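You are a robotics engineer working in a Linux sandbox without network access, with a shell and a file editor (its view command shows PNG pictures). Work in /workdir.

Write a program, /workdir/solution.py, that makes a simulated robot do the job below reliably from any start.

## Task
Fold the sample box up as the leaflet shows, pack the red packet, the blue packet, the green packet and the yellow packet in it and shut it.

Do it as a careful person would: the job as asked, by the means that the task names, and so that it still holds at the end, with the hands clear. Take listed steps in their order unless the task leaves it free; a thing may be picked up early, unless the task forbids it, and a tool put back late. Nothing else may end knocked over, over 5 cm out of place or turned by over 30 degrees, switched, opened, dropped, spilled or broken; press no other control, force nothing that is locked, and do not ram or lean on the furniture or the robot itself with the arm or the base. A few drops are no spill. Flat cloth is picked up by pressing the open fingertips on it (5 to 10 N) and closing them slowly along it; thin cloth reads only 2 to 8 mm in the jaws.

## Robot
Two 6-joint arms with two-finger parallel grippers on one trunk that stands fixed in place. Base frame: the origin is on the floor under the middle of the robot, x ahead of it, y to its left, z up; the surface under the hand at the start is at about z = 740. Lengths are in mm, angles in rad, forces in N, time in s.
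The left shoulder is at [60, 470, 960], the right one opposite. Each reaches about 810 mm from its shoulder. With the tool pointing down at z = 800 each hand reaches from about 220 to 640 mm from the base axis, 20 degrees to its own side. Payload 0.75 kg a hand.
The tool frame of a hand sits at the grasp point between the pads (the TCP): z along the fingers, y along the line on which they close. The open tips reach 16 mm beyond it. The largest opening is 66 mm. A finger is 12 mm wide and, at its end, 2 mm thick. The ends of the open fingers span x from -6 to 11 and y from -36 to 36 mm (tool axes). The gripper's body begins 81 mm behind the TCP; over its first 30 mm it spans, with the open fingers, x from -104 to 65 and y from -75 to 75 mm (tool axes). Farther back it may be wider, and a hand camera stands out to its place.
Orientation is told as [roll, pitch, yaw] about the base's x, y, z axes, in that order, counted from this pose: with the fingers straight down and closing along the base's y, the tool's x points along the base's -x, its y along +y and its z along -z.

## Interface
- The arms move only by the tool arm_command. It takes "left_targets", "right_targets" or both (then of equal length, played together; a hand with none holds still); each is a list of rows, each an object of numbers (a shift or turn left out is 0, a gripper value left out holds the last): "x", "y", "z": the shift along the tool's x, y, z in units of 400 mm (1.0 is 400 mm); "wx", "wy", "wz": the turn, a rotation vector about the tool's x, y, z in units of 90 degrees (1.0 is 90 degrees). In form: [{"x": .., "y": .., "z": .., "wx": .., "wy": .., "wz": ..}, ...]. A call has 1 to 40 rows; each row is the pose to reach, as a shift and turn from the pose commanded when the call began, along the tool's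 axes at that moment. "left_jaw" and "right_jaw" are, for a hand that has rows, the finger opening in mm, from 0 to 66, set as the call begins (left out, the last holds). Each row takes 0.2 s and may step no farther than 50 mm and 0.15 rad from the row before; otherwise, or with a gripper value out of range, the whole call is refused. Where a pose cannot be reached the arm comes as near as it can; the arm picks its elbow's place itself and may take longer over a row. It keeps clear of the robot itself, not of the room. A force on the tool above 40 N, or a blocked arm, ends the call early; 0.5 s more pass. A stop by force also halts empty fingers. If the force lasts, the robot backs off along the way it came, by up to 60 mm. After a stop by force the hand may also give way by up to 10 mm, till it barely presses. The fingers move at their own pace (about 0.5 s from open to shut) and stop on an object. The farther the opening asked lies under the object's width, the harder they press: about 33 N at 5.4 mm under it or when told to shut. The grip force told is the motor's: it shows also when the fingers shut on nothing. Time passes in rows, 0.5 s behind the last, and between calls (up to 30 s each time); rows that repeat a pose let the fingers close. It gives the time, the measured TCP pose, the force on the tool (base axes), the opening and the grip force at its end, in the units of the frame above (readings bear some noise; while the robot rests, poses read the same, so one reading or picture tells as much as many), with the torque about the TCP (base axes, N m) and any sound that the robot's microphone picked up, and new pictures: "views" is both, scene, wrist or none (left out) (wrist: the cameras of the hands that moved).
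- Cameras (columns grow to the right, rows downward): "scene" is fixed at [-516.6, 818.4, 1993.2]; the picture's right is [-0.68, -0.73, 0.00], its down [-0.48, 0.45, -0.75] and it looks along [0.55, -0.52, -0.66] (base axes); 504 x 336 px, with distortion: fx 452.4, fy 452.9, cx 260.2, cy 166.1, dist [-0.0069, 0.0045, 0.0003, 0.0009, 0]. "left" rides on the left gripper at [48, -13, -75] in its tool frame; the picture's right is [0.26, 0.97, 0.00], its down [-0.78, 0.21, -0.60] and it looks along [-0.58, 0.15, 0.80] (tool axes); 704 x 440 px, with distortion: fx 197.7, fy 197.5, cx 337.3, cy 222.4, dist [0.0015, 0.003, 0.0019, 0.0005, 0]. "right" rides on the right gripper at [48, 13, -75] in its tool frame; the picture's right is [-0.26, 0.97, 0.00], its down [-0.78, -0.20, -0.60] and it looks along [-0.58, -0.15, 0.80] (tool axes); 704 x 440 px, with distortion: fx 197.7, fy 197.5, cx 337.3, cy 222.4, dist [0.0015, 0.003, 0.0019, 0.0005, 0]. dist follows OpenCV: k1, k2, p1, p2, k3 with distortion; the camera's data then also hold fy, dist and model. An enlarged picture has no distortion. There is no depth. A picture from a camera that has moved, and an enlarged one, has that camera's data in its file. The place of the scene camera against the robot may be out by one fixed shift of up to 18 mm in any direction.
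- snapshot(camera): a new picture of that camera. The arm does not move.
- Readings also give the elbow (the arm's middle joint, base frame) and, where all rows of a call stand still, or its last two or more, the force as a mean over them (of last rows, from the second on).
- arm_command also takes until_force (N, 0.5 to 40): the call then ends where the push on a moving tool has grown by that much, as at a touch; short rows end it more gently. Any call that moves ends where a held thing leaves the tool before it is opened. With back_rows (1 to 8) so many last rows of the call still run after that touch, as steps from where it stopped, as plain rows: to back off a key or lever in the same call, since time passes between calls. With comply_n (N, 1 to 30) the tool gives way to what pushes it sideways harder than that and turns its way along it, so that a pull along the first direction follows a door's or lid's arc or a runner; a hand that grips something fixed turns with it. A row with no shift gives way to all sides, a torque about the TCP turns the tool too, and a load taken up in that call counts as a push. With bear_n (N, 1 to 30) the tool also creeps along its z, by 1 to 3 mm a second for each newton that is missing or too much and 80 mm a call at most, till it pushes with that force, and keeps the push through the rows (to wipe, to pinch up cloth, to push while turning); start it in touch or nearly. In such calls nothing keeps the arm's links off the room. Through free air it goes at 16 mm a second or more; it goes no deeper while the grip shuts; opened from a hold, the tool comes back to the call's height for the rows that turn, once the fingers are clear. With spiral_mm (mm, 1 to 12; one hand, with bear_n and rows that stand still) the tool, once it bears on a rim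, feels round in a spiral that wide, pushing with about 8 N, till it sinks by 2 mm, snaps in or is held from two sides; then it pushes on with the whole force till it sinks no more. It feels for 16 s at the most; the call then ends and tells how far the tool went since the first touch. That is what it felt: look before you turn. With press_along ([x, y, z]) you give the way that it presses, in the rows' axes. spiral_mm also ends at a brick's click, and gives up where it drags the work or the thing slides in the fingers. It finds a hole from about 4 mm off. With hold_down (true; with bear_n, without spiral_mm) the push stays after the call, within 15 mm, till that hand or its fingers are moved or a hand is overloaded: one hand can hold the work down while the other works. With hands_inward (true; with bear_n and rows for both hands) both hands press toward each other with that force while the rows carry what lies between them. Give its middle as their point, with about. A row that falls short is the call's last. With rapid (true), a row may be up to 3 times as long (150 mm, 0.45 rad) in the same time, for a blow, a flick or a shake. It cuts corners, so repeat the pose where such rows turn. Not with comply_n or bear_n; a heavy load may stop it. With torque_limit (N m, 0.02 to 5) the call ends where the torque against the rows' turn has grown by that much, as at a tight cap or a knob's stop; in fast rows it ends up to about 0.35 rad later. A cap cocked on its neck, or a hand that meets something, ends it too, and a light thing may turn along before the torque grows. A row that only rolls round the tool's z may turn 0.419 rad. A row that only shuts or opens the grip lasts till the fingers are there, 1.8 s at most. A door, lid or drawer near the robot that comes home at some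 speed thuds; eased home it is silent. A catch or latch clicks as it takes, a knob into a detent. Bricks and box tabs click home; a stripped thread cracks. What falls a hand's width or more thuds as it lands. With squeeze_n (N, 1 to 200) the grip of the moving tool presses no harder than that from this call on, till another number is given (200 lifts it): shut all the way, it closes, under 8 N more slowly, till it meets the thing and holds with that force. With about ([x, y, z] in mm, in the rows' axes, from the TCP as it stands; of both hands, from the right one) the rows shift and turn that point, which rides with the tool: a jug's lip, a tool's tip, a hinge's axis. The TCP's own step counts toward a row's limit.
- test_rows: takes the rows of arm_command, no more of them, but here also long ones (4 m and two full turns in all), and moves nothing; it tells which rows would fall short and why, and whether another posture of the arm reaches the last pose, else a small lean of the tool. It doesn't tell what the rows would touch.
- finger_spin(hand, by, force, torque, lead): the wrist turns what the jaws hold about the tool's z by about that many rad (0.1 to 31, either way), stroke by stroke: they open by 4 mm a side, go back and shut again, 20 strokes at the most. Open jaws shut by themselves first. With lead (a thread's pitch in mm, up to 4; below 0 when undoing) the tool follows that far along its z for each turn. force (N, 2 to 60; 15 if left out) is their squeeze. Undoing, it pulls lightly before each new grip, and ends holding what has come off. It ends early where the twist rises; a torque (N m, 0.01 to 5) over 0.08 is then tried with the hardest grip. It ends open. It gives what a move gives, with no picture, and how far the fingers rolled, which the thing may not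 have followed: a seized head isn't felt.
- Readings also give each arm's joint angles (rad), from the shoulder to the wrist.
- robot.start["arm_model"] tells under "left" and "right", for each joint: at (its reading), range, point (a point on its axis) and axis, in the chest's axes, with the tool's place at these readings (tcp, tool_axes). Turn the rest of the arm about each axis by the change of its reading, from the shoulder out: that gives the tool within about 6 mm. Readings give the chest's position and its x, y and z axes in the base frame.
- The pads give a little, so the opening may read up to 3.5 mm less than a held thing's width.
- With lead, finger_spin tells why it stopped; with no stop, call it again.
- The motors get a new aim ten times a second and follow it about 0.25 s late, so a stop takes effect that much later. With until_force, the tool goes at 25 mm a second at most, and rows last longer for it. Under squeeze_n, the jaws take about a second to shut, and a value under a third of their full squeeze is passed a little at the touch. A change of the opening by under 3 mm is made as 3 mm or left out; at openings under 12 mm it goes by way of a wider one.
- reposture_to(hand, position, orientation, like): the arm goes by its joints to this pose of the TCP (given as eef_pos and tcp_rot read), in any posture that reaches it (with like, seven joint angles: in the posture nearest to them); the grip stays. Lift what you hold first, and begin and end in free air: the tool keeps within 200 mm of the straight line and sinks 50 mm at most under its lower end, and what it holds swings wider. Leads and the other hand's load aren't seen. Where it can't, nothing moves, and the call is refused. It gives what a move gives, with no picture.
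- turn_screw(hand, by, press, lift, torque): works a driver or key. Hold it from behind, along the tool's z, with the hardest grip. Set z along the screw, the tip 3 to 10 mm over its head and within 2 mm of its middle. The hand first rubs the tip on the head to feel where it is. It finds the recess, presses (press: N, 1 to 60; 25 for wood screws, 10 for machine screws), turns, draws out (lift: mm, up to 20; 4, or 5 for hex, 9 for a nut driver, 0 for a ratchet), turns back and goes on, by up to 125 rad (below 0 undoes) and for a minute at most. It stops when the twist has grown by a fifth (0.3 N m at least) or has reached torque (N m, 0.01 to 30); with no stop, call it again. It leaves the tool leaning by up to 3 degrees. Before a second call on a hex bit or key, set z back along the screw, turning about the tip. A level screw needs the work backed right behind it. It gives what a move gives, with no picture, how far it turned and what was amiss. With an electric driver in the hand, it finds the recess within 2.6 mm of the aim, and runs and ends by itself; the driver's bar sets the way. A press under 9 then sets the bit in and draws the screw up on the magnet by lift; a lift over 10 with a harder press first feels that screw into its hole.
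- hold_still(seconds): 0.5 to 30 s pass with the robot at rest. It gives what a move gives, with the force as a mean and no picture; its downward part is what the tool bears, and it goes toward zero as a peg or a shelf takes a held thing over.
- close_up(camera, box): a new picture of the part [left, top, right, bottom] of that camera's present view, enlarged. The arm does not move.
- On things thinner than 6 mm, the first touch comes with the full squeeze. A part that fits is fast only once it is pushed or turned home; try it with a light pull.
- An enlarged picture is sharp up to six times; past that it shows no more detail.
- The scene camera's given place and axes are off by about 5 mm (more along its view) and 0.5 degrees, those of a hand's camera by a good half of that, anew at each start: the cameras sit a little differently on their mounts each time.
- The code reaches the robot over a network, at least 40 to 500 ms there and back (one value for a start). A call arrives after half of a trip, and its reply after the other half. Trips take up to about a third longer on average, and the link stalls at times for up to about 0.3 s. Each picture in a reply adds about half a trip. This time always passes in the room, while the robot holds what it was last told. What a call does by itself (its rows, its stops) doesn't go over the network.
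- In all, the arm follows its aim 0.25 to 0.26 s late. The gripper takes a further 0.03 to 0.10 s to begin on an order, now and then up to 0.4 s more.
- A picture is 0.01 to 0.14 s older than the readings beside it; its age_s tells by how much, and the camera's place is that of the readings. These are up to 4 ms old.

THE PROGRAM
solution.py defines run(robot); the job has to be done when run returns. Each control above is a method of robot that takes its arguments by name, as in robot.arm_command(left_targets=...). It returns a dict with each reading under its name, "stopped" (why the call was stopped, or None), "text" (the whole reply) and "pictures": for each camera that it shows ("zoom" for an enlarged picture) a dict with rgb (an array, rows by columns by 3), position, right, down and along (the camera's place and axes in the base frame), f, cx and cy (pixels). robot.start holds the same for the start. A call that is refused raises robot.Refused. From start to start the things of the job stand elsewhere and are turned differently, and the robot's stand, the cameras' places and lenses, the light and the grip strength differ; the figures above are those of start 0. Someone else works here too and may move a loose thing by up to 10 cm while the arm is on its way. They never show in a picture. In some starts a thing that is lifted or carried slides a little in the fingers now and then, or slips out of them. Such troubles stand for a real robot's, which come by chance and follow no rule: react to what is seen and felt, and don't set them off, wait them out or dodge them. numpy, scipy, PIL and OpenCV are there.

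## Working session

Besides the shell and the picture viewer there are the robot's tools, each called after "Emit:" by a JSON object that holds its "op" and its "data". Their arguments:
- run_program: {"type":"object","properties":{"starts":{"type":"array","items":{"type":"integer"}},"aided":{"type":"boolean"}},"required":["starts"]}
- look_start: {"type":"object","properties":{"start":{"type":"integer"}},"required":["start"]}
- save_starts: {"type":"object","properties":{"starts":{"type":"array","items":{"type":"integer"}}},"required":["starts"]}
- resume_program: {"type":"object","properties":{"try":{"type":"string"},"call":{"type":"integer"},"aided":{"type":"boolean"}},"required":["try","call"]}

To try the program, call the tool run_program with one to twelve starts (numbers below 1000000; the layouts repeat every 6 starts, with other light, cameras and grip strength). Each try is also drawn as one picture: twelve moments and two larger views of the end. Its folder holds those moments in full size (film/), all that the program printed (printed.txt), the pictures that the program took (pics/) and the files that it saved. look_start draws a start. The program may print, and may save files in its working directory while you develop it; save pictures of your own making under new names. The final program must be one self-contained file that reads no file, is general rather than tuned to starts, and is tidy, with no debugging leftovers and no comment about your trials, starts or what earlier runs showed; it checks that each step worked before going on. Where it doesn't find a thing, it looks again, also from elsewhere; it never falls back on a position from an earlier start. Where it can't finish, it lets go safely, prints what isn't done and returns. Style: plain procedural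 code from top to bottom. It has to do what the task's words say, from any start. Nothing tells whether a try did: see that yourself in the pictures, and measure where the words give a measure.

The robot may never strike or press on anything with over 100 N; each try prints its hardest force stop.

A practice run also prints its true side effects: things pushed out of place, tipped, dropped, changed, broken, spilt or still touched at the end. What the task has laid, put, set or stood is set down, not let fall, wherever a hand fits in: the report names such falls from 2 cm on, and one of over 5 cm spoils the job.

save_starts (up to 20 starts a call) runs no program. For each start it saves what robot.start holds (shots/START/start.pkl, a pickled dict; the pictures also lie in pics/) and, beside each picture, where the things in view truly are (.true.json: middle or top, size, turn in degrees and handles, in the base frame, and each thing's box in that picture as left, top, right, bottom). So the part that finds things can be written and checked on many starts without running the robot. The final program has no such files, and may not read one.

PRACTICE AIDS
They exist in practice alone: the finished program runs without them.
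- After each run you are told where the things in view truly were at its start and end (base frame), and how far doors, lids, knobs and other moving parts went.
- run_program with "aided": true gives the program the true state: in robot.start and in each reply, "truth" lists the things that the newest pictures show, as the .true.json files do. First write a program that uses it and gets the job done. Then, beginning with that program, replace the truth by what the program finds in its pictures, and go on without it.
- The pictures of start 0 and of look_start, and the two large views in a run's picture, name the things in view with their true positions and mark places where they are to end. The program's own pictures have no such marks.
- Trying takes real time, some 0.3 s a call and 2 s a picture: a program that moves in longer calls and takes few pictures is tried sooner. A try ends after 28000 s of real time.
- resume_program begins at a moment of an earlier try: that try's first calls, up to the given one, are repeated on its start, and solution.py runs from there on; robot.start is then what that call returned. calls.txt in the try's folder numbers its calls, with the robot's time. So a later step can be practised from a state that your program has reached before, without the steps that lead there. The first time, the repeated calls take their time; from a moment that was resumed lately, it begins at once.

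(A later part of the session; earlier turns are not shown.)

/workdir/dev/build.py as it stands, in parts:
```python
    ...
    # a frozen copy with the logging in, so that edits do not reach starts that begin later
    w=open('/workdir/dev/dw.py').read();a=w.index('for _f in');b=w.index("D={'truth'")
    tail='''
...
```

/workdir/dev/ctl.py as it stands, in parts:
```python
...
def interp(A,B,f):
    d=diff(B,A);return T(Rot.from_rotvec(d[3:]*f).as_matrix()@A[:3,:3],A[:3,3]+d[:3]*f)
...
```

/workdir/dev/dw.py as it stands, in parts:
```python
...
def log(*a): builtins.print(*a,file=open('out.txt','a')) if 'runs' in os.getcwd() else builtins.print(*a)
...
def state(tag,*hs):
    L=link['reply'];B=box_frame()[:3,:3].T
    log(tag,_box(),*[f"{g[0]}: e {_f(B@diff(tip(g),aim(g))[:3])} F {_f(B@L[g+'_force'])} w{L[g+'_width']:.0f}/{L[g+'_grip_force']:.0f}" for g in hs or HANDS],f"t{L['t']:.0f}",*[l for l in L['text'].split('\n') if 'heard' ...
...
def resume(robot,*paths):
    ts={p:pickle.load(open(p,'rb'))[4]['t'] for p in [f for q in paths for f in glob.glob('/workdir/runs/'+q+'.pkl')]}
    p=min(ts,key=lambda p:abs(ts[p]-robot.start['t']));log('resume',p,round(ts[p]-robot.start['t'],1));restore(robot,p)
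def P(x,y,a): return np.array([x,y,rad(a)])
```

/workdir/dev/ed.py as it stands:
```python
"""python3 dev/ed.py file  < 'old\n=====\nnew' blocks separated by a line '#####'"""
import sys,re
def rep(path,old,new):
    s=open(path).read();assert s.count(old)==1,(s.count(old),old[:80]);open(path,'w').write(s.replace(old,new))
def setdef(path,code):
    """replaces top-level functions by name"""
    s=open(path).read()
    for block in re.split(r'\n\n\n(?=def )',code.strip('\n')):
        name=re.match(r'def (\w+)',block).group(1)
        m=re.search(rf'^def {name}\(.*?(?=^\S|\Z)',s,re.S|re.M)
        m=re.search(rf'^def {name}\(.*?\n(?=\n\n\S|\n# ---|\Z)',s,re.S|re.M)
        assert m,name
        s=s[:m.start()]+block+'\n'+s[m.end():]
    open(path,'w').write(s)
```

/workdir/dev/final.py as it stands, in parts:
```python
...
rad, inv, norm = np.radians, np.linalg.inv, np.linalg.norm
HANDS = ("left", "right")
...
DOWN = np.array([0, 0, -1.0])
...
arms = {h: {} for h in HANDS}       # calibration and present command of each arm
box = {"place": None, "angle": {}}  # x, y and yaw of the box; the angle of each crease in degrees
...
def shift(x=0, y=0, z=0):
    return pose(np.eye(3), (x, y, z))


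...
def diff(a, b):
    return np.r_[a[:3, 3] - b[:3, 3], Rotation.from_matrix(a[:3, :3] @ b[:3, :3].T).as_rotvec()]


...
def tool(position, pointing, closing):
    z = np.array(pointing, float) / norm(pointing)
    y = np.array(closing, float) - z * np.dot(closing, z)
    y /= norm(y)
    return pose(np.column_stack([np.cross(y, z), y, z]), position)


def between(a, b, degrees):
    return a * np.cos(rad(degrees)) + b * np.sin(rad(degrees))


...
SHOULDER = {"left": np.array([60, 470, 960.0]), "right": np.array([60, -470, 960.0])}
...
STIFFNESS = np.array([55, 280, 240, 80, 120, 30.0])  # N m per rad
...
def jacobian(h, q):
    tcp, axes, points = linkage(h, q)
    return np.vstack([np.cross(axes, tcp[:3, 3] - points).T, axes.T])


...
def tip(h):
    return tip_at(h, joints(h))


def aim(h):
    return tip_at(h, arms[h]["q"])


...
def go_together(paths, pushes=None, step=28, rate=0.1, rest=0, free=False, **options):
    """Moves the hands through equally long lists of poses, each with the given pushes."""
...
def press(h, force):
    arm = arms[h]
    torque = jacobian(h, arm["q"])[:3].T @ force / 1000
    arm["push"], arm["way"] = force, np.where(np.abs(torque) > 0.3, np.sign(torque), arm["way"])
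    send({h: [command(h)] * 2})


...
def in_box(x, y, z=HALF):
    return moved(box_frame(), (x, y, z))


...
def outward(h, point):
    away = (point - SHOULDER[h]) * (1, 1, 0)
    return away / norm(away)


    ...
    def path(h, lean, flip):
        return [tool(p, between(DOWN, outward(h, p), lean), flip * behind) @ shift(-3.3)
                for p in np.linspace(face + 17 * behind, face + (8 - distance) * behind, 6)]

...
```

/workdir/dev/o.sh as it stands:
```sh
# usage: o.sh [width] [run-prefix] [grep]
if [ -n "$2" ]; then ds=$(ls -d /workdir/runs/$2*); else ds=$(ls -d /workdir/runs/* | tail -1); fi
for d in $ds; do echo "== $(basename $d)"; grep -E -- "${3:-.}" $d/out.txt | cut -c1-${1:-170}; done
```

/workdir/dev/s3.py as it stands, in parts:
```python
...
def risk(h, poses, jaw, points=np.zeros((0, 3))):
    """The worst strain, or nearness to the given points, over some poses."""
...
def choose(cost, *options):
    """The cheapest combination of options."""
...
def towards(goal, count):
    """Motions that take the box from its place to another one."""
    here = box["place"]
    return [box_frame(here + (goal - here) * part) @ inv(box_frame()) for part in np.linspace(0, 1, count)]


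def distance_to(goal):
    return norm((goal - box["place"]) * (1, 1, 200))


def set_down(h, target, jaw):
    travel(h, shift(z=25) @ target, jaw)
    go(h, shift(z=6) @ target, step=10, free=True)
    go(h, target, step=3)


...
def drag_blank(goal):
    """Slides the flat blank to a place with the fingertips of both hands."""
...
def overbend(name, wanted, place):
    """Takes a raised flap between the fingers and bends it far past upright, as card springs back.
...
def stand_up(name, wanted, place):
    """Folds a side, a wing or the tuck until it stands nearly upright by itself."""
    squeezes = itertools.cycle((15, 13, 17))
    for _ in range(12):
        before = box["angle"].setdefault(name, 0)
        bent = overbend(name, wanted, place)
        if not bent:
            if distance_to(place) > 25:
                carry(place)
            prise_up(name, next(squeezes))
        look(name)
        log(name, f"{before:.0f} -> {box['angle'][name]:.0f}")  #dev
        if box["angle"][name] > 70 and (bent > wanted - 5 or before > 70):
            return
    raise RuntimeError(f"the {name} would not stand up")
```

```bash
cd /workdir && cat dev/s4.py
```

```text
# ---------------------------------------------------------------- pushing panels with a finger

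def slant(along, over, flip):
    """Tool axes that lean along the box and over it, with the fingers closing along it."""
    pointing, closing = between(DOWN, np.array([0, 1, 0]), along), between(np.array([0, 1, 0]), -DOWN, along)
    return rz(box["place"][2]) @ ry(-rad(over)) @ tool((0, 0, 0), pointing, flip * closing)[:3, :3]


def touch(name, angles, axes, spot, face=-1, jaw=0, side=0):
    """The pose that lays one finger (side 0: both, shut) on a spot of a panel, and the way that it pushes."""
    frame, depth = panel_frames(angles)[name], np.arange(0, 56, 2.5)
    inward, end = -face * frame[:3, 2], np.array([3.3, side * jaw / 2, 1])
    finger = np.array([(x, y, 1 - d) for d in depth for x in (-2.5 - 0.2 * d, 9 + 0.1 * d)
                       for y in ((side * jaw / 2, side * (jaw / 2 + 2 + 0.36 * d)) if side else (-2 - 0.36 * d, 2 + 0.36 * d))])
    offsets = (finger - end) @ axes.T
    meets = on_panel(name, offsets @ frame[:3, :2] + spot) | (finger[:, 2] == 1)
    return pose(axes, moved(frame, (*spot, face * HALF)) - inward * (offsets[meets] @ inward).max() - axes @ end), inward


def hold_floor(h, spots, clear_of):
    """Pins the floor of the box to the table, clear of the poses that the other hand will take."""
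    around = np.vstack([obstacles()] + [hand_points(p, 6) for p in clear_of])

    def stance(spot, along, over, flip):
        return touch("floor", {}, slant(MIRROR[h] * along, over, flip), spot, face=1)[0]

    style = choose(lambda spot, along, over, flip: spots.index(spot) / 5 + (abs(along - 20) + abs(over)) / 60 + risk(
        h, [stance(spot, along, over, flip)], 0, around), spots, (10, 20, 28, 35), (-10, 0, 10, 20), (1, -1))
    set_down(h, stance(*style), 0)
    press(h, 22 * DOWN)
    state("  hold", h)  #dev


def fold_ears(h, wall):
    """Sweeps the two ears at the front or the back inwards, while the other hand holds the box."""
    other, y, top = HANDS[h == "left"], 1 if wall == "back" else -1, 138

    def sweep(name, axes, angles):
        side, spot = PANELS[name][0], (118.5 if "far" in name else -118.5, 122.5 * y)
        yields = box["angle"][side] + np.interp(angles, (0, 20, 90, 135), (0, 4, 0, -4))
        return [list(x) for x in zip(*[touch(name, {name: a, side: b}, axes, spot) for a, b in zip(angles, yields)])]

    def plan(name):
        around = obstacles([name])
        return slant(*choose(lambda along, over, flip: (abs(abs(along) - 35) + abs(over)) / 20 + risk(
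            h, sweep(name, slant(along, over, flip), np.linspace(-16, top, 5))[0], 0, around),
            range(-25 * y, -50 * y, -5 * y), (-8, 0, 8, 16), (1, -1)))

    for _ in range(3):
        axes = {n: plan(n) for n in (f"near {wall} ear", f"far {wall} ear") if box["angle"].get(n, 0) < 45}
        if not axes:
            return
        hold_floor(other, [(0, -20 * y), (0, -50 * y)], [p for n in axes for p in sweep(n, axes[n], (0, 60, top))[0]])
        for name in axes:
            path, inward = sweep(name, axes[name], [-16, *range(0, top, 10), top])
            travel(h, shift(z=55) @ path[0], jaw=0)
            go(h, path[0], step=12, free=True)
            state("  at", h)  #dev
            go(h, path[1:], push=1.5 * np.array(inward[1:]), step=8)
            wait(8)
            state("  pushed", h)  #dev
            go(h, sweep(name, axes[name], np.linspace(top, 0.42 * top, 6))[0], push=np.zeros(3))
            lift_off(h)
            box["angle"][name] = 0.6 * top
        lift_off(other, 80)
        look(*axes)
    raise RuntimeError(f"the {wall} ears would not stay in")


# ---------------------------------------------------------------- the front wall

FRONT = ["front", "top", "inner"]
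LATCHED = {"front": 90, "top": 82, "inner": 98, "near side": 89, "far side": 89, "near front ear": 90, "far front ear": 90}
SPRUNG = {"top": 50, "inner": 40, "near side": 84, "far side": 84}
ROLL_X = -40


def fork(angle, over, flip, short=0):
    """The lower of two open fingers under the edge of the raised front."""
    knee = min(angle, 7)
    axes = slant(np.clip(105 - angle - 2 * knee, 15, 36), over, flip)
    return touch("inner", {"front": angle, "top": knee, "inner": knee}, axes, (-55, -173 - short), jaw=32, side=-flip)


def straddle(angles, axes, flip, reach, jaw=None):
    """The leading fingertip on the inner wall and the other one on the front wall."""
    frames, spot = panel_frames(angles), (ROLL_X, -138 - reach)
    if jaw is None:
        depth = moved(inv(frames["front"]) @ frames["inner"], (*spot, -HALF))[2] + HALF
        jaw = min(66, abs(depth / (frames["front"][:3, 2] @ axes[:, 1])))
    return touch("inner", angles, axes, spot, jaw=jaw, side=flip)


def curl(front, rolled, over, flip, jaw=None):
    angles = {"front": front, "top": min(0.6 * rolled, 90), "inner": max(0.4 * rolled, rolled - 90)}
    return straddle(angles, slant(np.clip(180 - front - rolled / 2, 0, 45), over, flip), flip, 33, jaw)


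def lift_front(grip, over, flip):
    """The left hand tilts the box by its wall, so that the right can get a finger under the front and raise it."""
    def entry(short):
        p = fork(0, over, flip, short)[0]
        return shift(z=TABLE + 3 - moved(p, (3.3, -18 * flip, 1))[2]) @ p

    travel("right", shift(z=25) @ entry(28), jaw=32)
    go("right", entry(28), step=10, free=True)
    point, axis, _, _ = crease("far side")
    go("left", turn(axis, -9.5, point) @ aim("left"), push=-DOWN, step=8)
    state("  tilted")  #dev
    go("right", entry(0), step=8)
    go("right", *fork(5, over, flip), step=8)
    go("left", grip(box["angle"]["near side"]), step=8)
    go("left", grip(91), push=18 * DOWN, step=8, rest=1)
    state("  lowered")  #dev
    path, inward = zip(*[fork(a, over, flip) for a in range(10, 91, 5)])
    go("right", list(path), push=3.5 * np.array(inward))
    wait(4)
    state("  lifted", "right")  #dev
    go("right", list(path[-2:8:-1]), push=np.zeros(3))
    go("right", aim("right") @ shift(z=-40), step=15, free=True)


def crease_top(over, flip):
    """Bends the inner wall over while the front wall leans back, so that it lands on the ears and doesn't push them in."""
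    rising = [curl(a, 0, over, flip, 14)[0] for a in np.linspace(box["angle"]["front"] - 8, 80, 6)]
    travel("right", shift(*box_frame()[:3, 1] * -40) @ rising[0], jaw=14)
    go("right", rising[0], free=True)
    go("right", rising[1:])
    go("right", curl(86, 0, over, flip, 60)[0], jaw=60, rest=1)
    box["angle"].update(SPRUNG)
    path, inward = zip(*[curl(np.interp(a, (40, 105), (90, 77)), a, over, flip, 60) for a in range(10, 111, 10)])
    go("right", list(path), push=4.5 * np.array(inward), rest=10)
    state("  creased", "right")  #dev


def roll_over(over, flip):
    """Curls the inner wall over the ears and down into the box, with the lower finger holding the front wall up."""
    def prop(angles):
        return [touch("front", {"front": a}, slant(45, over, flip), (ROLL_X, -117.5), jaw=50, side=-flip)[0] for a in angles]

    if box["angle"].get("top", 0) < 20:
        crease_top(over, flip)
    else:
        rising = prop(np.linspace(box["angle"]["front"] - 8, 70, 4))
        travel("right", shift(*box_frame()[:3, 1] * -40) @ rising[0], jaw=50)
        go("right", rising[0], free=True)
        go("right", rising[1:])
    path, inward = zip(*[curl(90, a, over, flip, 50) for a in range(70, 111, 10)])
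    closing = [straddle({"front": 90, "top": 80, "inner": 40 + 2 * k}, slant(40 - k, over, flip), flip, 34 + 0.3 * k)[0]
               for k in range(0, 21, 5)]
    for _ in range(4):
        go("right", prop([74]), push=np.zeros(3), jaw=50, step=10, rest=1)
        state("  backed", "right")  #dev
        go("right", prop([80, 86, 91]), push=3 * box_frame()[:3, 1], rest=1)
        state("  propped", "right")  #dev
        go("right", list(path), push=4.5 * np.array(inward) + 3 * box_frame()[:3, 1], rest=1)
        state("  over", "right")  #dev
        go("right", closing, push=2 * DOWN, jaw=0, rate=0.13, rest=1, squeeze_n=10)
        state("  squeezed", "right")  #dev
        if width("right") < 43:
            return wait(8)
        go("right", path[-1], push=np.zeros(3), jaw=50, rest=1)
    raise RuntimeError("the front wall would not roll over the ears")


def latch(over, flip):
    """Squeezes the inner wall against the front wall, rocking the hand, until the tabs click into their slots."""
    def pinch(along, jaw):
        return pose(slant(along, over, flip), in_box(ROLL_X, jaw / 2 - 83, 12)) @ shift(-3.3)

    def tipped_back(along):
        return pose(slant(-along, over, flip), in_box(ROLL_X, -73.7, 12)) @ shift(-3.3, -flip * between(4.6, 20, along))

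    jaw = width("right")
    for stroke in range(14):
        if jaw > 11:
            go("right", pinch(0, jaw + 4), push=np.zeros(3), jaw=jaw + 4, rest=1)
            go("right", [pinch(3 * k, max(9, jaw + 3 - 3 * k)) for k in range(1, 5)], jaw=0, rest=1, squeeze_n=200)
        else:  # gripped at a tilt and then tipped the other way, the fingers draw the inner wall down
            go("right", [pinch(0, 16), pinch(16, 16)], push=np.zeros(3), jaw=22, rest=1)
            set_jaw("right", 0, squeeze_n=200)
        state("  rolled", "right")  #dev
        go("right", [pinch(5, width("right")), pinch(-5 if jaw < 20 else 0, max(9, width("right") - 3))], rest=2)
        state("  level", "right")  #dev
        jaw = width("right")
        if jaw <= 11 and link["clicks"] < 2:
            path = [p for p in map(tipped_back, (5, 10, 14)) if joints_for("right", p) is not None]
            go("right", path, push=min(10 + 2 * stroke, 22) * DOWN, rest=6)
            state("  tipped", "right")  #dev
        if link["clicks"] >= 2:
            box["angle"].update(LATCHED)
        if link["clicks"] >= 2 or stroke > 3 and jaw > 22:
            break
    go("right", pinch(0, jaw), push=np.zeros(3), jaw=jaw + 22, rest=2)
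    lift_off("right", 80)


def seat_tabs():
    """Presses the top of the rolled wall down square with the ends of the fingers."""
    def stance(over, flip):
        across_box = box_frame()[:3, 0]
        return tool(in_box(ROLL_X, -77.5, 52), between(DOWN, across_box, over), flip * across_box) @ shift(-3.3)

    around = obstacles()
    set_down("right", stance(*choose(lambda over, flip: abs(over) / 10 + risk("right", [stance(over, flip)], 0, around),
                                     (0, -10, 10, 20), (1, -1))), 0)
    state("  on top", "right")  #dev
    press("right", 10 * DOWN)
    press("right", 18 * DOWN)
    wait(6)
    state("  seated", "right")  #dev
    lift_off("right")
    state("  off", "right")  #dev


def roll_front():
    """Raises the front wall and rolls it over the ears, while the left hand holds the box by its near wall."""
    around = obstacles(["near side"] + FRONT)

    def poses(over, flip):
        return [fork(90, over, flip)[0], curl(90, 90, over, flip)[0], curl(90, 180, over, flip)[0]]

    style = choose(lambda *s: s[0] / 10 + risk("right", [fork(5, *s)[0], fork(45, *s)[0]] + poses(*s), 32, around),
                   (0, 5, 10), (1, -1))
    around = np.vstack([around] + [hand_points(p, 32) for p in poses(*style)])
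    angle = box["angle"]["near side"]

    def wall(along, lean, flip):
        """Leaning fingers take the wall farther from its end, so as to miss the ear."""
        return across("near side", along + 0.7 * lean, lean, flip)

    at = wall(*choose(lambda along, lean, flip: (abs(along) + abs(lean)) / 50 + risk(
        "left", [wall(along, lean, flip)(a, 22) for a in (angle, 91)], 3, around),
        (-5, 15, 35, 55), (0, -10, -20, -30), (1, -1)))
    take_wall("left", at(angle, 22), 28)
    if box["angle"].get("front", 0) < 35:
        lift_front(lambda a: at(a, 22), *style)
        box["angle"].update({"front": 50, "near side": 91})
        look("front", hands=["right"])
    else:
        go("left", at(91, 22), push=18 * DOWN, step=8, rest=1)
    if box["angle"]["front"] < 35:
        raise RuntimeError("the front wall would not rise")
    link["clicks"] = 0
    roll_over(*style)
    latch(*style)
    if link["clicks"] >= 2:
        seat_tabs()
    park("right")
    go("left", at(89, 22), push=np.zeros(3))
    leave_wall("left")
    look("front")


def lock_front():
    if box["angle"].get("front", 0) < 82:
        roll_front()
    if box["angle"]["front"] < 82:
        box["angle"].update(SPRUNG)
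        raise RuntimeError("the tabs of the front wall did not catch")
    box["angle"].update(LATCHED)


# ---------------------------------------------------------------- the lid

def raise_lid():
    """Bends the back wall up by a wing of the lid, while the right hand holds the box."""
    around, (point, axis, _, _) = obstacles(with_children("back")), crease("back")

    def grip(name, along, lean, flip):
        return across(name, along, lean, flip)(box["angle"][name] + 4, 20)

    def cost(name, along, lean, flip, top):
        p = grip(name, along, lean, flip)
        half, full = turn(axis, top / 2 - start, point) @ p, turn(axis, top - start, point) @ p
        return (85 - top) / 15 + abs(lean) / 100 + max(
            risk("left", [p, p @ shift(z=-45)], 36, obstacles([name])), risk("left", [half, full], 3, around),
            risk("left", [half @ shift(z=-45)], 36, around))

    start = box["angle"].get("back", 0)
    *style, top = choose(cost, ("near wing", "far wing"), (198, 222), (-40, -30, 30, 40), (1, -1), (85, 75, 65))
    held = grip(*style)

    def swing(a, b, count):
        return [turn(axis, x - start, point) @ held for x in np.linspace(a, b, count + 1)[1:]]

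    hold_floor("right", [(40, -20), (0, -20), (60, -35), (-40, -30)], swing(start, top, 2))
    take_wall("left", held)
    go("left", swing(start, top, 11), step=14)
    wait(8)
    state("  raised")  #dev
    go("left", swing(top, 0.52 * top, 5), step=14)
    leave_wall("left")
    box["angle"]["back"] = 0.45 * top
    park("left")
    lift_off("right", 80)
    look("back", "lid")
    if box["angle"]["back"] < 20 or box["angle"]["back"] + box["angle"]["lid"] < 27:
        raise RuntimeError("the lid would not stay up")
```

```bash
cd /workdir && python3 - <<'E'
import sys; sys.path.insert(0,'dev')
from ed import rep
rep('dev/s3.py','''    squeezes = itertools.cycle((15, 13, 17))
    for _ in range(12):
        before = box["angle"].setdefault(name, 0)
        bent = overbend(name, wanted, place)
        if not bent:
''','''    squeezes, enough = itertools.cycle((15, 13, 17)), 0.6 * wanted - 5
    for _ in range(12):
        before = box["angle"].setdefault(name, 0)
        if before > enough - 8:  # a crease that has taken all the set it will is not bent again and again
            enough -= 2
        if not overbend(name, wanted, place):
''')
rep('dev/s3.py','''        if box["angle"][name] > 70 and (bent > wanted - 5 or before > 70):
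''','''        if box["angle"][name] > enough:
''')
E
sh dev/o.sh 220 100_start58 | sed -n '/STEP 2/,/STEP 3/p'; sh dev/o.sh 220 081_start40 | sed -n '/STEP 2/,/STEP 3/p'; sh dev/o.sh 220 090_start52 | sed -n '/STEP 2/,/STEP 3/p'; sh dev/o.sh 200 100_start5 'dragged'
```

```text
=== STEP 2 lay it within reach
checkpoint 02 call 129 t288
  choose drag_blank ((40, 180), 5) 1.9
  choose drag_blank ((-75, -160), 30) 2.0
STOP stopped in row 9 (left hand): the force on the tool passed its limit at 40 N (the readings are from after the stop); the commanded pose is now the measured one []
MISHAP lay_blank stopped in row 9 (left hand): the force on the tool passed its limit at 40 N (the readings are from after the stop); the commanded pose is now the measured one c138
  mishap  box 392,188,34 l: e 0,0,0 F 1,-5,0 w12/0 r: e 0,0,0 F -5,-2,2 w12/0 t309
look err -1.1,-0.1,0.3  | 0.01 |  box 392,191,34 c146 t327 r228 cpu10
  choose drag_blank ((40, 180), 5) 1.4
  choose drag_blank ((-75, -160), 20) 0.9
dragged  box 417,127,24 l: e -1,4,-1 F -3,14,19 w12/1 r: e -1,-10,-1 F 5,3,10 w12/0 t349
look err -1.1,-0.2,-0.2  | 0.0 |  box 417,126,24 c164 t365 r257 cpu11
=== STEP 3 fold up the far side
=== STEP 2 lay it within reach
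checkpoint 02 call 132 t302
  choose drag_blank ((40, 180), 5) 2.2
  choose drag_blank ((-75, -160), 30) 2.0
STOP stopped in row 5 (left hand): the force on the tool passed its limit at 41 N (the readings are from after the stop); the commanded pose is now the measured one []
MISHAP lay_blank stopped in row 5 (left hand): the force on the tool passed its limit at 41 N (the readings are from after the stop); the commanded pose is now the measured one c141
  mishap  box 378,223,40 l: e 0,0,0 F 0,-3,0 w12/0 r: e 0,0,0 F -6,-1,1 w12/0 t322
look err -0.3,-0.5,-0.4  | 0.0 |  box 378,226,40 c149 t341 r227 cpu9
  choose drag_blank ((40, 180), 5) 1.8
  choose drag_blank ((-75, -160), 25) 1.3
dragged  box 422,128,24 l: e 2,4,-0 F -2,12,17 w12/0 r: e -1,-11,-1 F 5,4,10 w12/0 t364
look err 0.2,-0.4,0.2  | 0.0 |  box 422,128,24 c167 t380 r258 cpu9
=== STEP 3 fold up the far side
=== STEP 2 lay it within reach
checkpoint 02 call 130 t294
  choose drag_blank ((40, 180), 5) 2.1
  choose drag_blank ((-75, -160), 30) 2.0
dragged  box 423,132,25 l: e 3,5,-1 F -2,14,23 w12/0 r: e -2,-10,-1 F 6,3,10 w12/0 t317
look err -0.2,0.3,-0.2  | 0.0 |  box 423,131,25 c148 t334 r232 cpu7
  choose drag_blank ((40, 180), 5) 0.7
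  choose drag_blank ((-75, -160), 5) 0.4
dragged  box 417,120,22 l: e -1,3,-1 F -1,11,18 w12/1 r: e -2,-2,-1 F 7,2,9 w12/0 t354
look err 0.7,0.3,0.3  | 0.0 |  box 416,119,22 c166 t370 r263 cpu8
cal left [0.6 5.6 8.3 2.4 1.6 1.1 7.5 0.3] [-7.3  1.2  6.4 27.4  1.6 -0.2] [ 4.1 -1.9 -2.7] [2.7 2.3 4.3]
cal right [0.9 1.  1.8 1.6 4.3 1.7 1.  1.7] [  0.1  -2.   -0.7  31.5 -47.    2.4] [ 0.7 -2.2 -2.1] [-6.8 -4.9 -0.1]
offset [0.6 2.6 0.3]
look err 0.0,0.0,0.0  | 0.0 |  box 416,119,22 c199 t452 r317 cpu9
=== STEP 3 fold up the far side
== 100_start54
dragged  box 430,114,19 l: e -2,4,-1 F 6,-2,9 w12/0 r: e -2,-0,0 F -4,-11,18 w12/0 t136
dragged  box 419,120,21 l: e -2,3,-1 F 8,-4,8 w12/0 r: e -2,2,0 F -3,-9,17 w12/0 t172
== 100_start55
dragged  box 420,108,20 l: e 0,5,-0 F 5,-5,8 w13/0 r: e 1,-4,-1 F -5,-10,17 w13/0 t171
== 100_start56
dragged  box 418,114,20 l: e -3,3,-1 F 7,-3,9 w12/0 r: e -1,1,-0 F -4,-10,15 w12/0 t136
== 100_start57
dragged  box 420,113,21 l: e -3,4,-1 F 5,-3,8 w12/0 r: e 2,-1,-0 F -5,-11,15 w12/0 t134
== 100_start58
dragged  box 417,127,24 l: e -1,4,-1 F -3,14,19 w12/1 r: e -1,-10,-1 F 5,3,10 w12/0 t349
== 100_start59
dragged  box 425,110,20 l: e -1,5,-2 F 6,-5,9 w12/0 r: e -0,-1,-0 F -6,-9,15 w12/0 t138
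```

```bash
cd /workdir && sed -n '125,145p' runs/100_start58/calls.txt | cut -c1-260
```

```text
125 284.6 s arm_command
126 285.3 s arm_command
127 286.5 s arm_command
128 287.5 s arm_command
129 287.6 s snapshot
130 296.4 s arm_command
131 297.4 s arm_command
132 298.3 s arm_command
133 299.3 s arm_command
134 303.5 s arm_command
135 304.5 s arm_command
136 305.5 s arm_command
137 306.5 s arm_command
138 308.8 s arm_command
139 310.0 s arm_command
140 311.6 s arm_command
141 312.8 s arm_command
142 314.4 s arm_command
143 322.4 s arm_command
144 327.4 s arm_command
145 327.5 s snapshot
```

```bash
cd /workdir && cat dev/build.py && cat > solution.py <<'E'
exec(open('/workdir/dev/dw.py').read())
@guarded
def run(robot):
    resume(robot,'100_start58/ck_02')
    goal=P(415,120,22)
    spots = {"left": ((-40, 220), (-70, 170), (40, 180)), "right": ((-40, -107), (-75, -160), (40, -107))}
    force = 15
    def stance(h, spot, lean):
        away = outward(h, in_box(*spot))
        return tool(in_box(*spot), between(DOWN, away, lean), np.cross(away, DOWN)) @ shift(-9)
    paths = {}
    for h in HANDS:
        start = stance(h, *choose(lambda spot, lean: lean / 30 + spots[h].index(spot) / 4 + risk(
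            h, [m @ stance(h, spot, lean) for m in towards(goal, 3)], 12), spots[h], range(5, 46, 5)))
        paths[h] = [m @ start for m in towards(goal, int(distance_to(goal) / 10) + 3)]
        set_down(h, start, 12)
        state('down',h); log(start[:3,3],(tip(h)-aim(h))[:3,3])
        J=jacobian(h,arms[h]['q'])[:3]/1000; log('compliance mm/N',np.diag(J@np.diag(1/STIFFNESS)@J.T*1000).round(2).tolist())
        press(h, force * DOWN)
        state('pressed',h); log((tip(h)-aim(h))[:3,3])
    headings = {h: np.diff([p[:3, 3] for p in paths[h]], axis=0) for h in HANDS}
    n=len(paths['left'])-1
    for i in range(0,n,2):
        go_together({h: paths[h][1:][i:i+2] for h in HANDS},
                {h: [force * (DOWN + 0.4 * d / norm(d)) for d in headings[h]][i:i+2] for h in HANDS})
        state(f"dragged {i}"); log('   ',(tip('left')-aim('left'))[:3,3],arms['left']['way'])
E
```

```text
"""python3 dev/build.py final|dev"""
import sys,re,glob,os
src=''.join(open(f).read() for f in sorted(glob.glob('/workdir/dev/s[0-9].py')))
out=''.join(l for l in src.splitlines(True) if not l.rstrip().endswith('#dev'))
open('/workdir/dev/final.py','w').write(out);compile(out,'final','exec')
if sys.argv[1]=='final': open('/workdir/solution.py','w').write(out)
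else:
    # a frozen copy with the logging in, so that edits do not reach starts that begin later
    w=open('/workdir/dev/dw.py').read();a=w.index('for _f in');b=w.index("D={'truth'")
    tail='''
job=run
@guarded
def run(robot):
    if robot.start['t']<1: return job(Count(robot))
    resume(robot,%s);s=start_arms;r=link['reply'];globals()['start_arms']=lambda:link.update(reply=r);job(link['robot'])
'''%(','.join(map(repr,sys.argv[2:])) or "'*/ck_[0-9][0-9]'")
    open('/workdir/solution.py','w').write(w[:a]+src+'\n'+w[b:]+tail)
print(len(out.splitlines()),'lines')
```

Emit:
{"op": "resume_program", "data": {"try": "100_start58", "call": 129, "aided": true}}

```text
start 58: the program ran to its end; ended at 315 s after 16 calls; force stops 0; side effects: sample box inner is still touched; sample box lid is still touched; picture: runs/101_start58/film.png
truly, at the start (base frame, mm): sample box middle [369.0, 242.0, 741.0], turned 43.0 degrees; red packet middle [400.0, -16.0, 753.0], turned 22.0 degrees; sample box inside top [368.0, 243.0, 743.0], turned 43.0 degrees; blue packet middle [493.0, -61.0, 753.0], turned 70.0 degrees; green packet middle [516.0, 71.0, 753.0], turned 43.0 degrees; yellow packet middle [564.0, 16.0, 753.0], turned 44.0 degrees; sample box right side middle [462.0, 328.0, 741.0], turned to 0.0 degrees (shut 90.0, open 0.0); leaflet middle [546.0, 482.0, 873.0], turned -43.0 degrees; sample box right back ear middle [390.0, 406.0, 741.0], turned to 0.0 degrees (shut 90.0, open 0.0); sample box back wall middle [297.0, 320.0, 741.0], turned to -0.0 degrees (shut 90.0, open 0.0); sample box right front ear middle [535.0, 249.0, 741.0], turned to -0.0 degrees (shut 90.0, open 0.0); sample box front wall middle [442.0, 164.0, 741.0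], turned to -0.0 degrees (shut 90.0, open 0.0); sample box wall top middle [461.0, 143.0, 741.0], turned to -0.0 degrees (shut 90.0, open 0.0); sample box right lid wing middle [311.0, 476.0, 741.0], turned to 0.0 degrees (shut 90.0, open 0.0); sample box inner wall middle [480.0, 123.0, 741.0], turned to -0.0 degrees (shut 90.0, open 0.0); sample box lid middle [228.0, 395.0, 741.0], turned to 0.0 degrees (shut 90.0, open 0.0)
truly, at the end (base frame, mm): sample box middle [415.0, 131.0, 742.0], turned 25.0 degrees; red packet middle [473.0, -192.0, 753.0], turned 0.0 degrees; sample box inside top [414.0, 132.0, 743.0], turned 25.0 degrees; blue packet middle [538.0, -256.0, 753.0], turned 0.0 degrees; green packet middle [569.0, -192.0, 753.0], turned 1.0 degrees; yellow packet middle [578.0, -121.0, 753.0], turned 0.0 degrees; sample box lid middle [327.0, 320.0, 741.0], turned to 0.0 degrees (shut 90.0, open 0.0); sample box back wall middle [370.0, 228.0, 741.0], turned to -0.0 degrees (shut 90.0, open 0.0); sample box left front ear middle [346.0, -20.0, 742.0], turned to 0.0 degrees (shut 90.0, open 0.0); sample box right lid wing middle [431.0, 372.0, 742.0], turned to 0.1 degrees (shut 90.0, open 0.0); sample box inner wall middle [484.0, -17.0, 741.0], turned to 0.0 degrees (shut 90.0, open 0.0); sample box wall top middle [472.0, 9.0, 742.0], turned to -0.0 degrees (shut 90.0, open 0.0); sample box right back ear middle [485.0, 281.0, 742.0], turned to 0.0 degrees (shut 90.0, open 0.0); sample box front wall middle [460.0, 34.0, 742.0], turned to 0.0 degrees (shut 90.0, open 0.0); sample box lid flap middle [286.0, 407.0, 742.0], turned to 0.0 degrees (shut 90.0, open 0.0); sample box left lid wing middle [220.0, 273.0, 742.0], turned to 0.1 degrees (shut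 90.0, open 0.0)
truly, parts that move: sample box right side turns from 90 (shut) to 0 (open) degrees: 0 at the start, 0 to 0 on the way, 0 at the end; sample box right back ear turns from 90 (shut) to 0 (open) degrees: 0 at the start, 0 to 0 on the way, 0 at the end; sample box back wall turns from 90 (shut) to 0 (open) degrees: -0 at the start, -0 to -0 on the way, -0 at the end; sample box right front ear turns from 90 (shut) to 0 (open) degrees: -0 at the start, -0 to -0 on the way, -0 at the end; sample box front wall turns from 90 (shut) to 0 (open) degrees: -0 at the start, -0 to -0 on the way, 0 at the end; sample box wall top turns from 90 (shut) to 0 (open) degrees: -0 at the start, -0.1 to -0 on the way, -0 at the end; sample box right lid wing turns from 90 (shut) to 0 (open) degrees: 0 at the start, 0 to 0.1 on the way, 0.1 at the end; sample box inner wall turns from 90 (shut) to 0 (open) degrees: -0 at the start, -0 to 0.1 on the way, 0 at the end
```

```bash
cd /workdir && sh dev/o.sh 200
```

```text
== 101_start58
resume /workdir/runs/100_start58/ck_02.pkl -0.1
  choose run ((40, 180), 5) 1.9
down  box 369,242,43 l: e 0,1,-1 F 1,-1,2 w12/0 t298
[287.1 400.7 743.8] [-0.9  1.1 -0.7]
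compliance mm/N [1.39, 1.09, 0.26]
pressed  box 369,242,43 l: e 0,1,-1 F 2,-0,18 w12/0 t299
[-0.6  1.  -1.3]
  choose run ((-75, -160), 30) 2.0
down  box 369,242,43 r: e -0,2,1 F -7,-1,3 w12/0 t306
[428.6  81.8 747.5] [-1.5  1.5  0.8]
compliance mm/N [5.67, 3.04, 2.13]
pressed  box 369,242,43 r: e 0,1,-0 F 0,1,16 w12/0 t306
[-0.8  1.1 -0.2]
dragged 0  box 375,228,41 l: e -1,2,-1 F -1,7,11 w12/0 r: e -2,-3,0 F 6,6,11 w12/0 t308
    [-2.2  0.5 -1.2] [ 1.  1. -1.  1.  1. -1.]
dragged 2  box 380,214,39 l: e -1,3,-1 F -2,11,19 w12/0 r: e -1,-5,-0 F 8,4,10 w12/0 t308
    [-3.1  1.3 -1.2] [ 1.  1. -1.  1.  1. -1.]
dragged 4  box 386,200,37 l: e -1,3,-1 F -2,11,20 w12/0 r: e -1,-7,-0 F 5,3,10 w12/0 t310
    [-2.6  1.2 -1.2] [ 1.  1. -1.  1.  1. -1.]
dragged 6  box 392,186,34 l: e -1,4,-1 F -2,13,24 w12/0 r: e -1,-8,-0 F 7,4,10 w12/0 t311
    [-3.   2.1 -1.1] [ 1.  1. -1.  1.  1. -1.]
dragged 8  box 398,171,32 l: e -1,3,-1 F -1,12,18 w12/0 r: e -2,-9,-0 F 6,3,11 w12/0 t312
    [-3.2  1.3 -1.1] [ 1.  1. -1.  1.  1. -1.]
dragged 10  box 403,157,30 l: e -2,3,-1 F -2,9,14 w12/0 r: e -1,-10,-0 F 6,4,11 w12/0 t313
    [-3.4  0.6 -1.2] [ 1.  1. -1.  1.  1. -1.]
dragged 12  box 409,145,27 l: e -2,3,-1 F -0,11,18 w12/0 r: e -0,-9,-0 F 8,3,9 w12/0 t314
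    [-3.2  1.1 -0.9] [ 1.  1. -1.  1.  1. -1.]
dragged 14  box 415,131,25 l: e -1,3,-1 F -1,14,21 w12/0 r: e -0,-9,-0 F 5,4,12 w12/0 t315
    [-2.2  1.4 -1.1] [ 1.  1. -1.  1.  1. -1.]
```

```bash
cd /workdir && python3 - <<'E'
import sys; sys.path.insert(0,'dev')
from ed import rep
rep('dev/s3.py','''    force = 15

    def stance(h, spot, lean):
        away = outward(h, in_box(*spot))
        return tool(in_box(*spot), between(DOWN, away, lean), np.cross(away, DOWN)) @ shift(-9)
''','''
    def stance(h, spot, lean):
        away = outward(h, in_box(*spot))
        return tool(in_box(*spot), between(DOWN, away, lean), np.cross(away, DOWN)) @ shift(-9)

    def force(h, p):
        """An arm is stiff near its shoulder, and presses harder there than it is asked to."""
        return np.interp(norm((p[:3, 3] - SHOULDER[h])[:2]), (250, 350), (9, 15))
''')
rep('dev/s3.py','''            paths[h] = [m @ start for m in towards(goal, int(distance_to(goal) / 10) + 3)]
            set_down(h, start, 12)
            press(h, force * DOWN)
        headings = {h: np.diff([p[:3, 3] for p in paths[h]], axis=0) for h in HANDS}
        go_together({h: paths[h][1:] for h in HANDS},
                    {h: [force * (DOWN + 0.4 * d / norm(d)) for d in headings[h]] for h in HANDS}, rest=1)
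''','''            paths[h] = [m @ start for m in towards(goal, int(distance_to(goal) / 6) + 3)]
            set_down(h, start, 12)
            press(h, force(h, start) * DOWN)
            headings = np.diff([p[:3, 3] for p in paths[h]], axis=0)
            pushes[h] = [force(h, p) * (DOWN + 0.4 * d / norm(d)) for p, d in zip(paths[h], headings)]
        go_together({h: paths[h][1:] for h in HANDS}, pushes, rest=1)
''')
rep('dev/s3.py','''        paths = {}
        for h in HANDS:
            start = stance''','''        paths, pushes = {}, {}
        for h in HANDS:
            start = stance''')
E
cat > solution.py <<'E'
exec(open('/workdir/dev/dw.py').read())
@guarded
def run(robot):
    resume(robot,'100_start58/ck_02')
    drag_blank(P(415,120,22))
E
```

```text
(no output)
```

Emit:
{"op": "resume_program", "data": {"try": "100_start58", "call": 129, "aided": true}}

```text
start 58: the program ran to its end; ended at 330 s after 18 calls; force stops 0; side effects: none; picture: runs/102_start58/film.png
truly, at the start (base frame, mm): sample box middle [369.0, 242.0, 741.0], turned 43.0 degrees; red packet middle [400.0, -16.0, 753.0], turned 22.0 degrees; sample box inside top [368.0, 243.0, 743.0], turned 43.0 degrees; blue packet middle [493.0, -61.0, 753.0], turned 70.0 degrees; green packet middle [516.0, 71.0, 753.0], turned 43.0 degrees; yellow packet middle [564.0, 16.0, 753.0], turned 44.0 degrees; sample box right side middle [462.0, 328.0, 741.0], turned to 0.0 degrees (shut 90.0, open 0.0); leaflet middle [546.0, 482.0, 873.0], turned -43.0 degrees; sample box right back ear middle [390.0, 406.0, 741.0], turned to 0.0 degrees (shut 90.0, open 0.0); sample box back wall middle [297.0, 320.0, 741.0], turned to -0.0 degrees (shut 90.0, open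 0.0); sample box right front ear middle [535.0, 249.0, 741.0], turned to -0.0 degrees (shut 90.0, open 0.0); sample box front wall middle [442.0, 164.0, 741.0], turned to -0.0 degrees (shut 90.0, open 0.0); sample box wall top middle [461.0, 143.0, 741.0], turned to -0.0 degrees (shut 90.0, open 0.0); sample box right lid wing middle [311.0, 476.0, 741.0], turned to 0.0 degrees (shut 90.0, open 0.0); sample box inner wall middle [480.0, 123.0, 741.0], turned to -0.0 degrees (shut 90.0, open 0.0); sample box lid middle [228.0, 395.0, 741.0], turned to 0.0 degrees (shut 90.0, open 0.0)
truly, at the end (base frame, mm): sample box middle [415.0, 130.0, 742.0], turned 24.0 degrees; red packet middle [473.0, -192.0, 753.0], turned 0.0 degrees; sample box inside top [414.0, 131.0, 743.0], turned 24.0 degrees; blue packet middle [538.0, -256.0, 753.0], turned 0.0 degrees; green packet middle [569.0, -192.0, 753.0], turned 1.0 degrees; yellow packet middle [578.0, -121.0, 753.0], turned 0.0 degrees; sample box lid flap middle [290.0, 408.0, 742.0], turned to 0.0 degrees (shut 90.0, open 0.0); sample box inner wall middle [482.0, -19.0, 741.0], turned to 0.0 degrees (shut 90.0, open 0.0); sample box wall top middle [471.0, 7.0, 742.0], turned to -0.0 degrees (shut 90.0, open 0.0); sample box left front ear middle [344.0, -20.0, 742.0], turned to 0.0 degrees (shut 90.0, open 0.0); sample box lid middle [329.0, 320.0, 741.0], turned to 0.0 degrees (shut 90.0, open 0.0); leaflet middle [546.0, 482.0, 873.0], turned -43.0 degrees; sample box front wall middle [459.0, 33.0, 742.0], turned to 0.0 degrees (shut 90.0, open 0.0); sample box right lid wing middle [434.0, 370.0, 742.0], turned to 0.1 degrees (shut 90.0, open 0.0); sample box left lid wing middle [222.0, 275.0, 742.0], turned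 to 0.1 degrees (shut 90.0, open 0.0); sample box back wall middle [371.0, 227.0, 742.0], turned to -0.0 degrees (shut 90.0, open 0.0)
truly, parts that move: sample box right side turns from 90 (shut) to 0 (open) degrees: 0 at the start, 0 to 0 on the way, 0 at the end; sample box right back ear turns from 90 (shut) to 0 (open) degrees: 0 at the start, 0 to 0 on the way, 0 at the end; sample box back wall turns from 90 (shut) to 0 (open) degrees: -0 at the start, -0 to -0 on the way, -0 at the end; sample box right front ear turns from 90 (shut) to 0 (open) degrees: -0 at the start, -0 to -0 on the way, 0 at the end; sample box front wall turns from 90 (shut) to 0 (open) degrees: -0 at the start, -0 to -0 on the way, 0 at the end; sample box wall top turns from 90 (shut) to 0 (open) degrees: -0 at the start, -0 to -0 on the way, -0 at the end; sample box right lid wing turns from 90 (shut) to 0 (open) degrees: 0 at the start, 0 to 0.1 on the way, 0.1 at the end; sample box inner wall turns from 90 (shut) to 0 (open) degrees: -0 at the start, -0 to -0 on the way, 0 at the end
```

```bash
cd /workdir && sh dev/o.sh 200
```

```text
== 102_start58
resume /workdir/runs/100_start58/ck_02.pkl -0.1
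  choose drag_blank ((40, 180), 5) 1.9
  choose drag_blank ((-75, -160), 30) 2.0
dragged  box 415,130,24 l: e 1,4,-1 F -1,16,22 w12/1 r: e -2,-8,-0 F 6,2,13 w12/0 t312
look err -0.4,0.0,0.5  | 0.0 |  box 415,130,24 c147 t329 r40 cpu1
```

```bash
cd /workdir && python3 dev/build.py dev
```

```text
1743 lines
```

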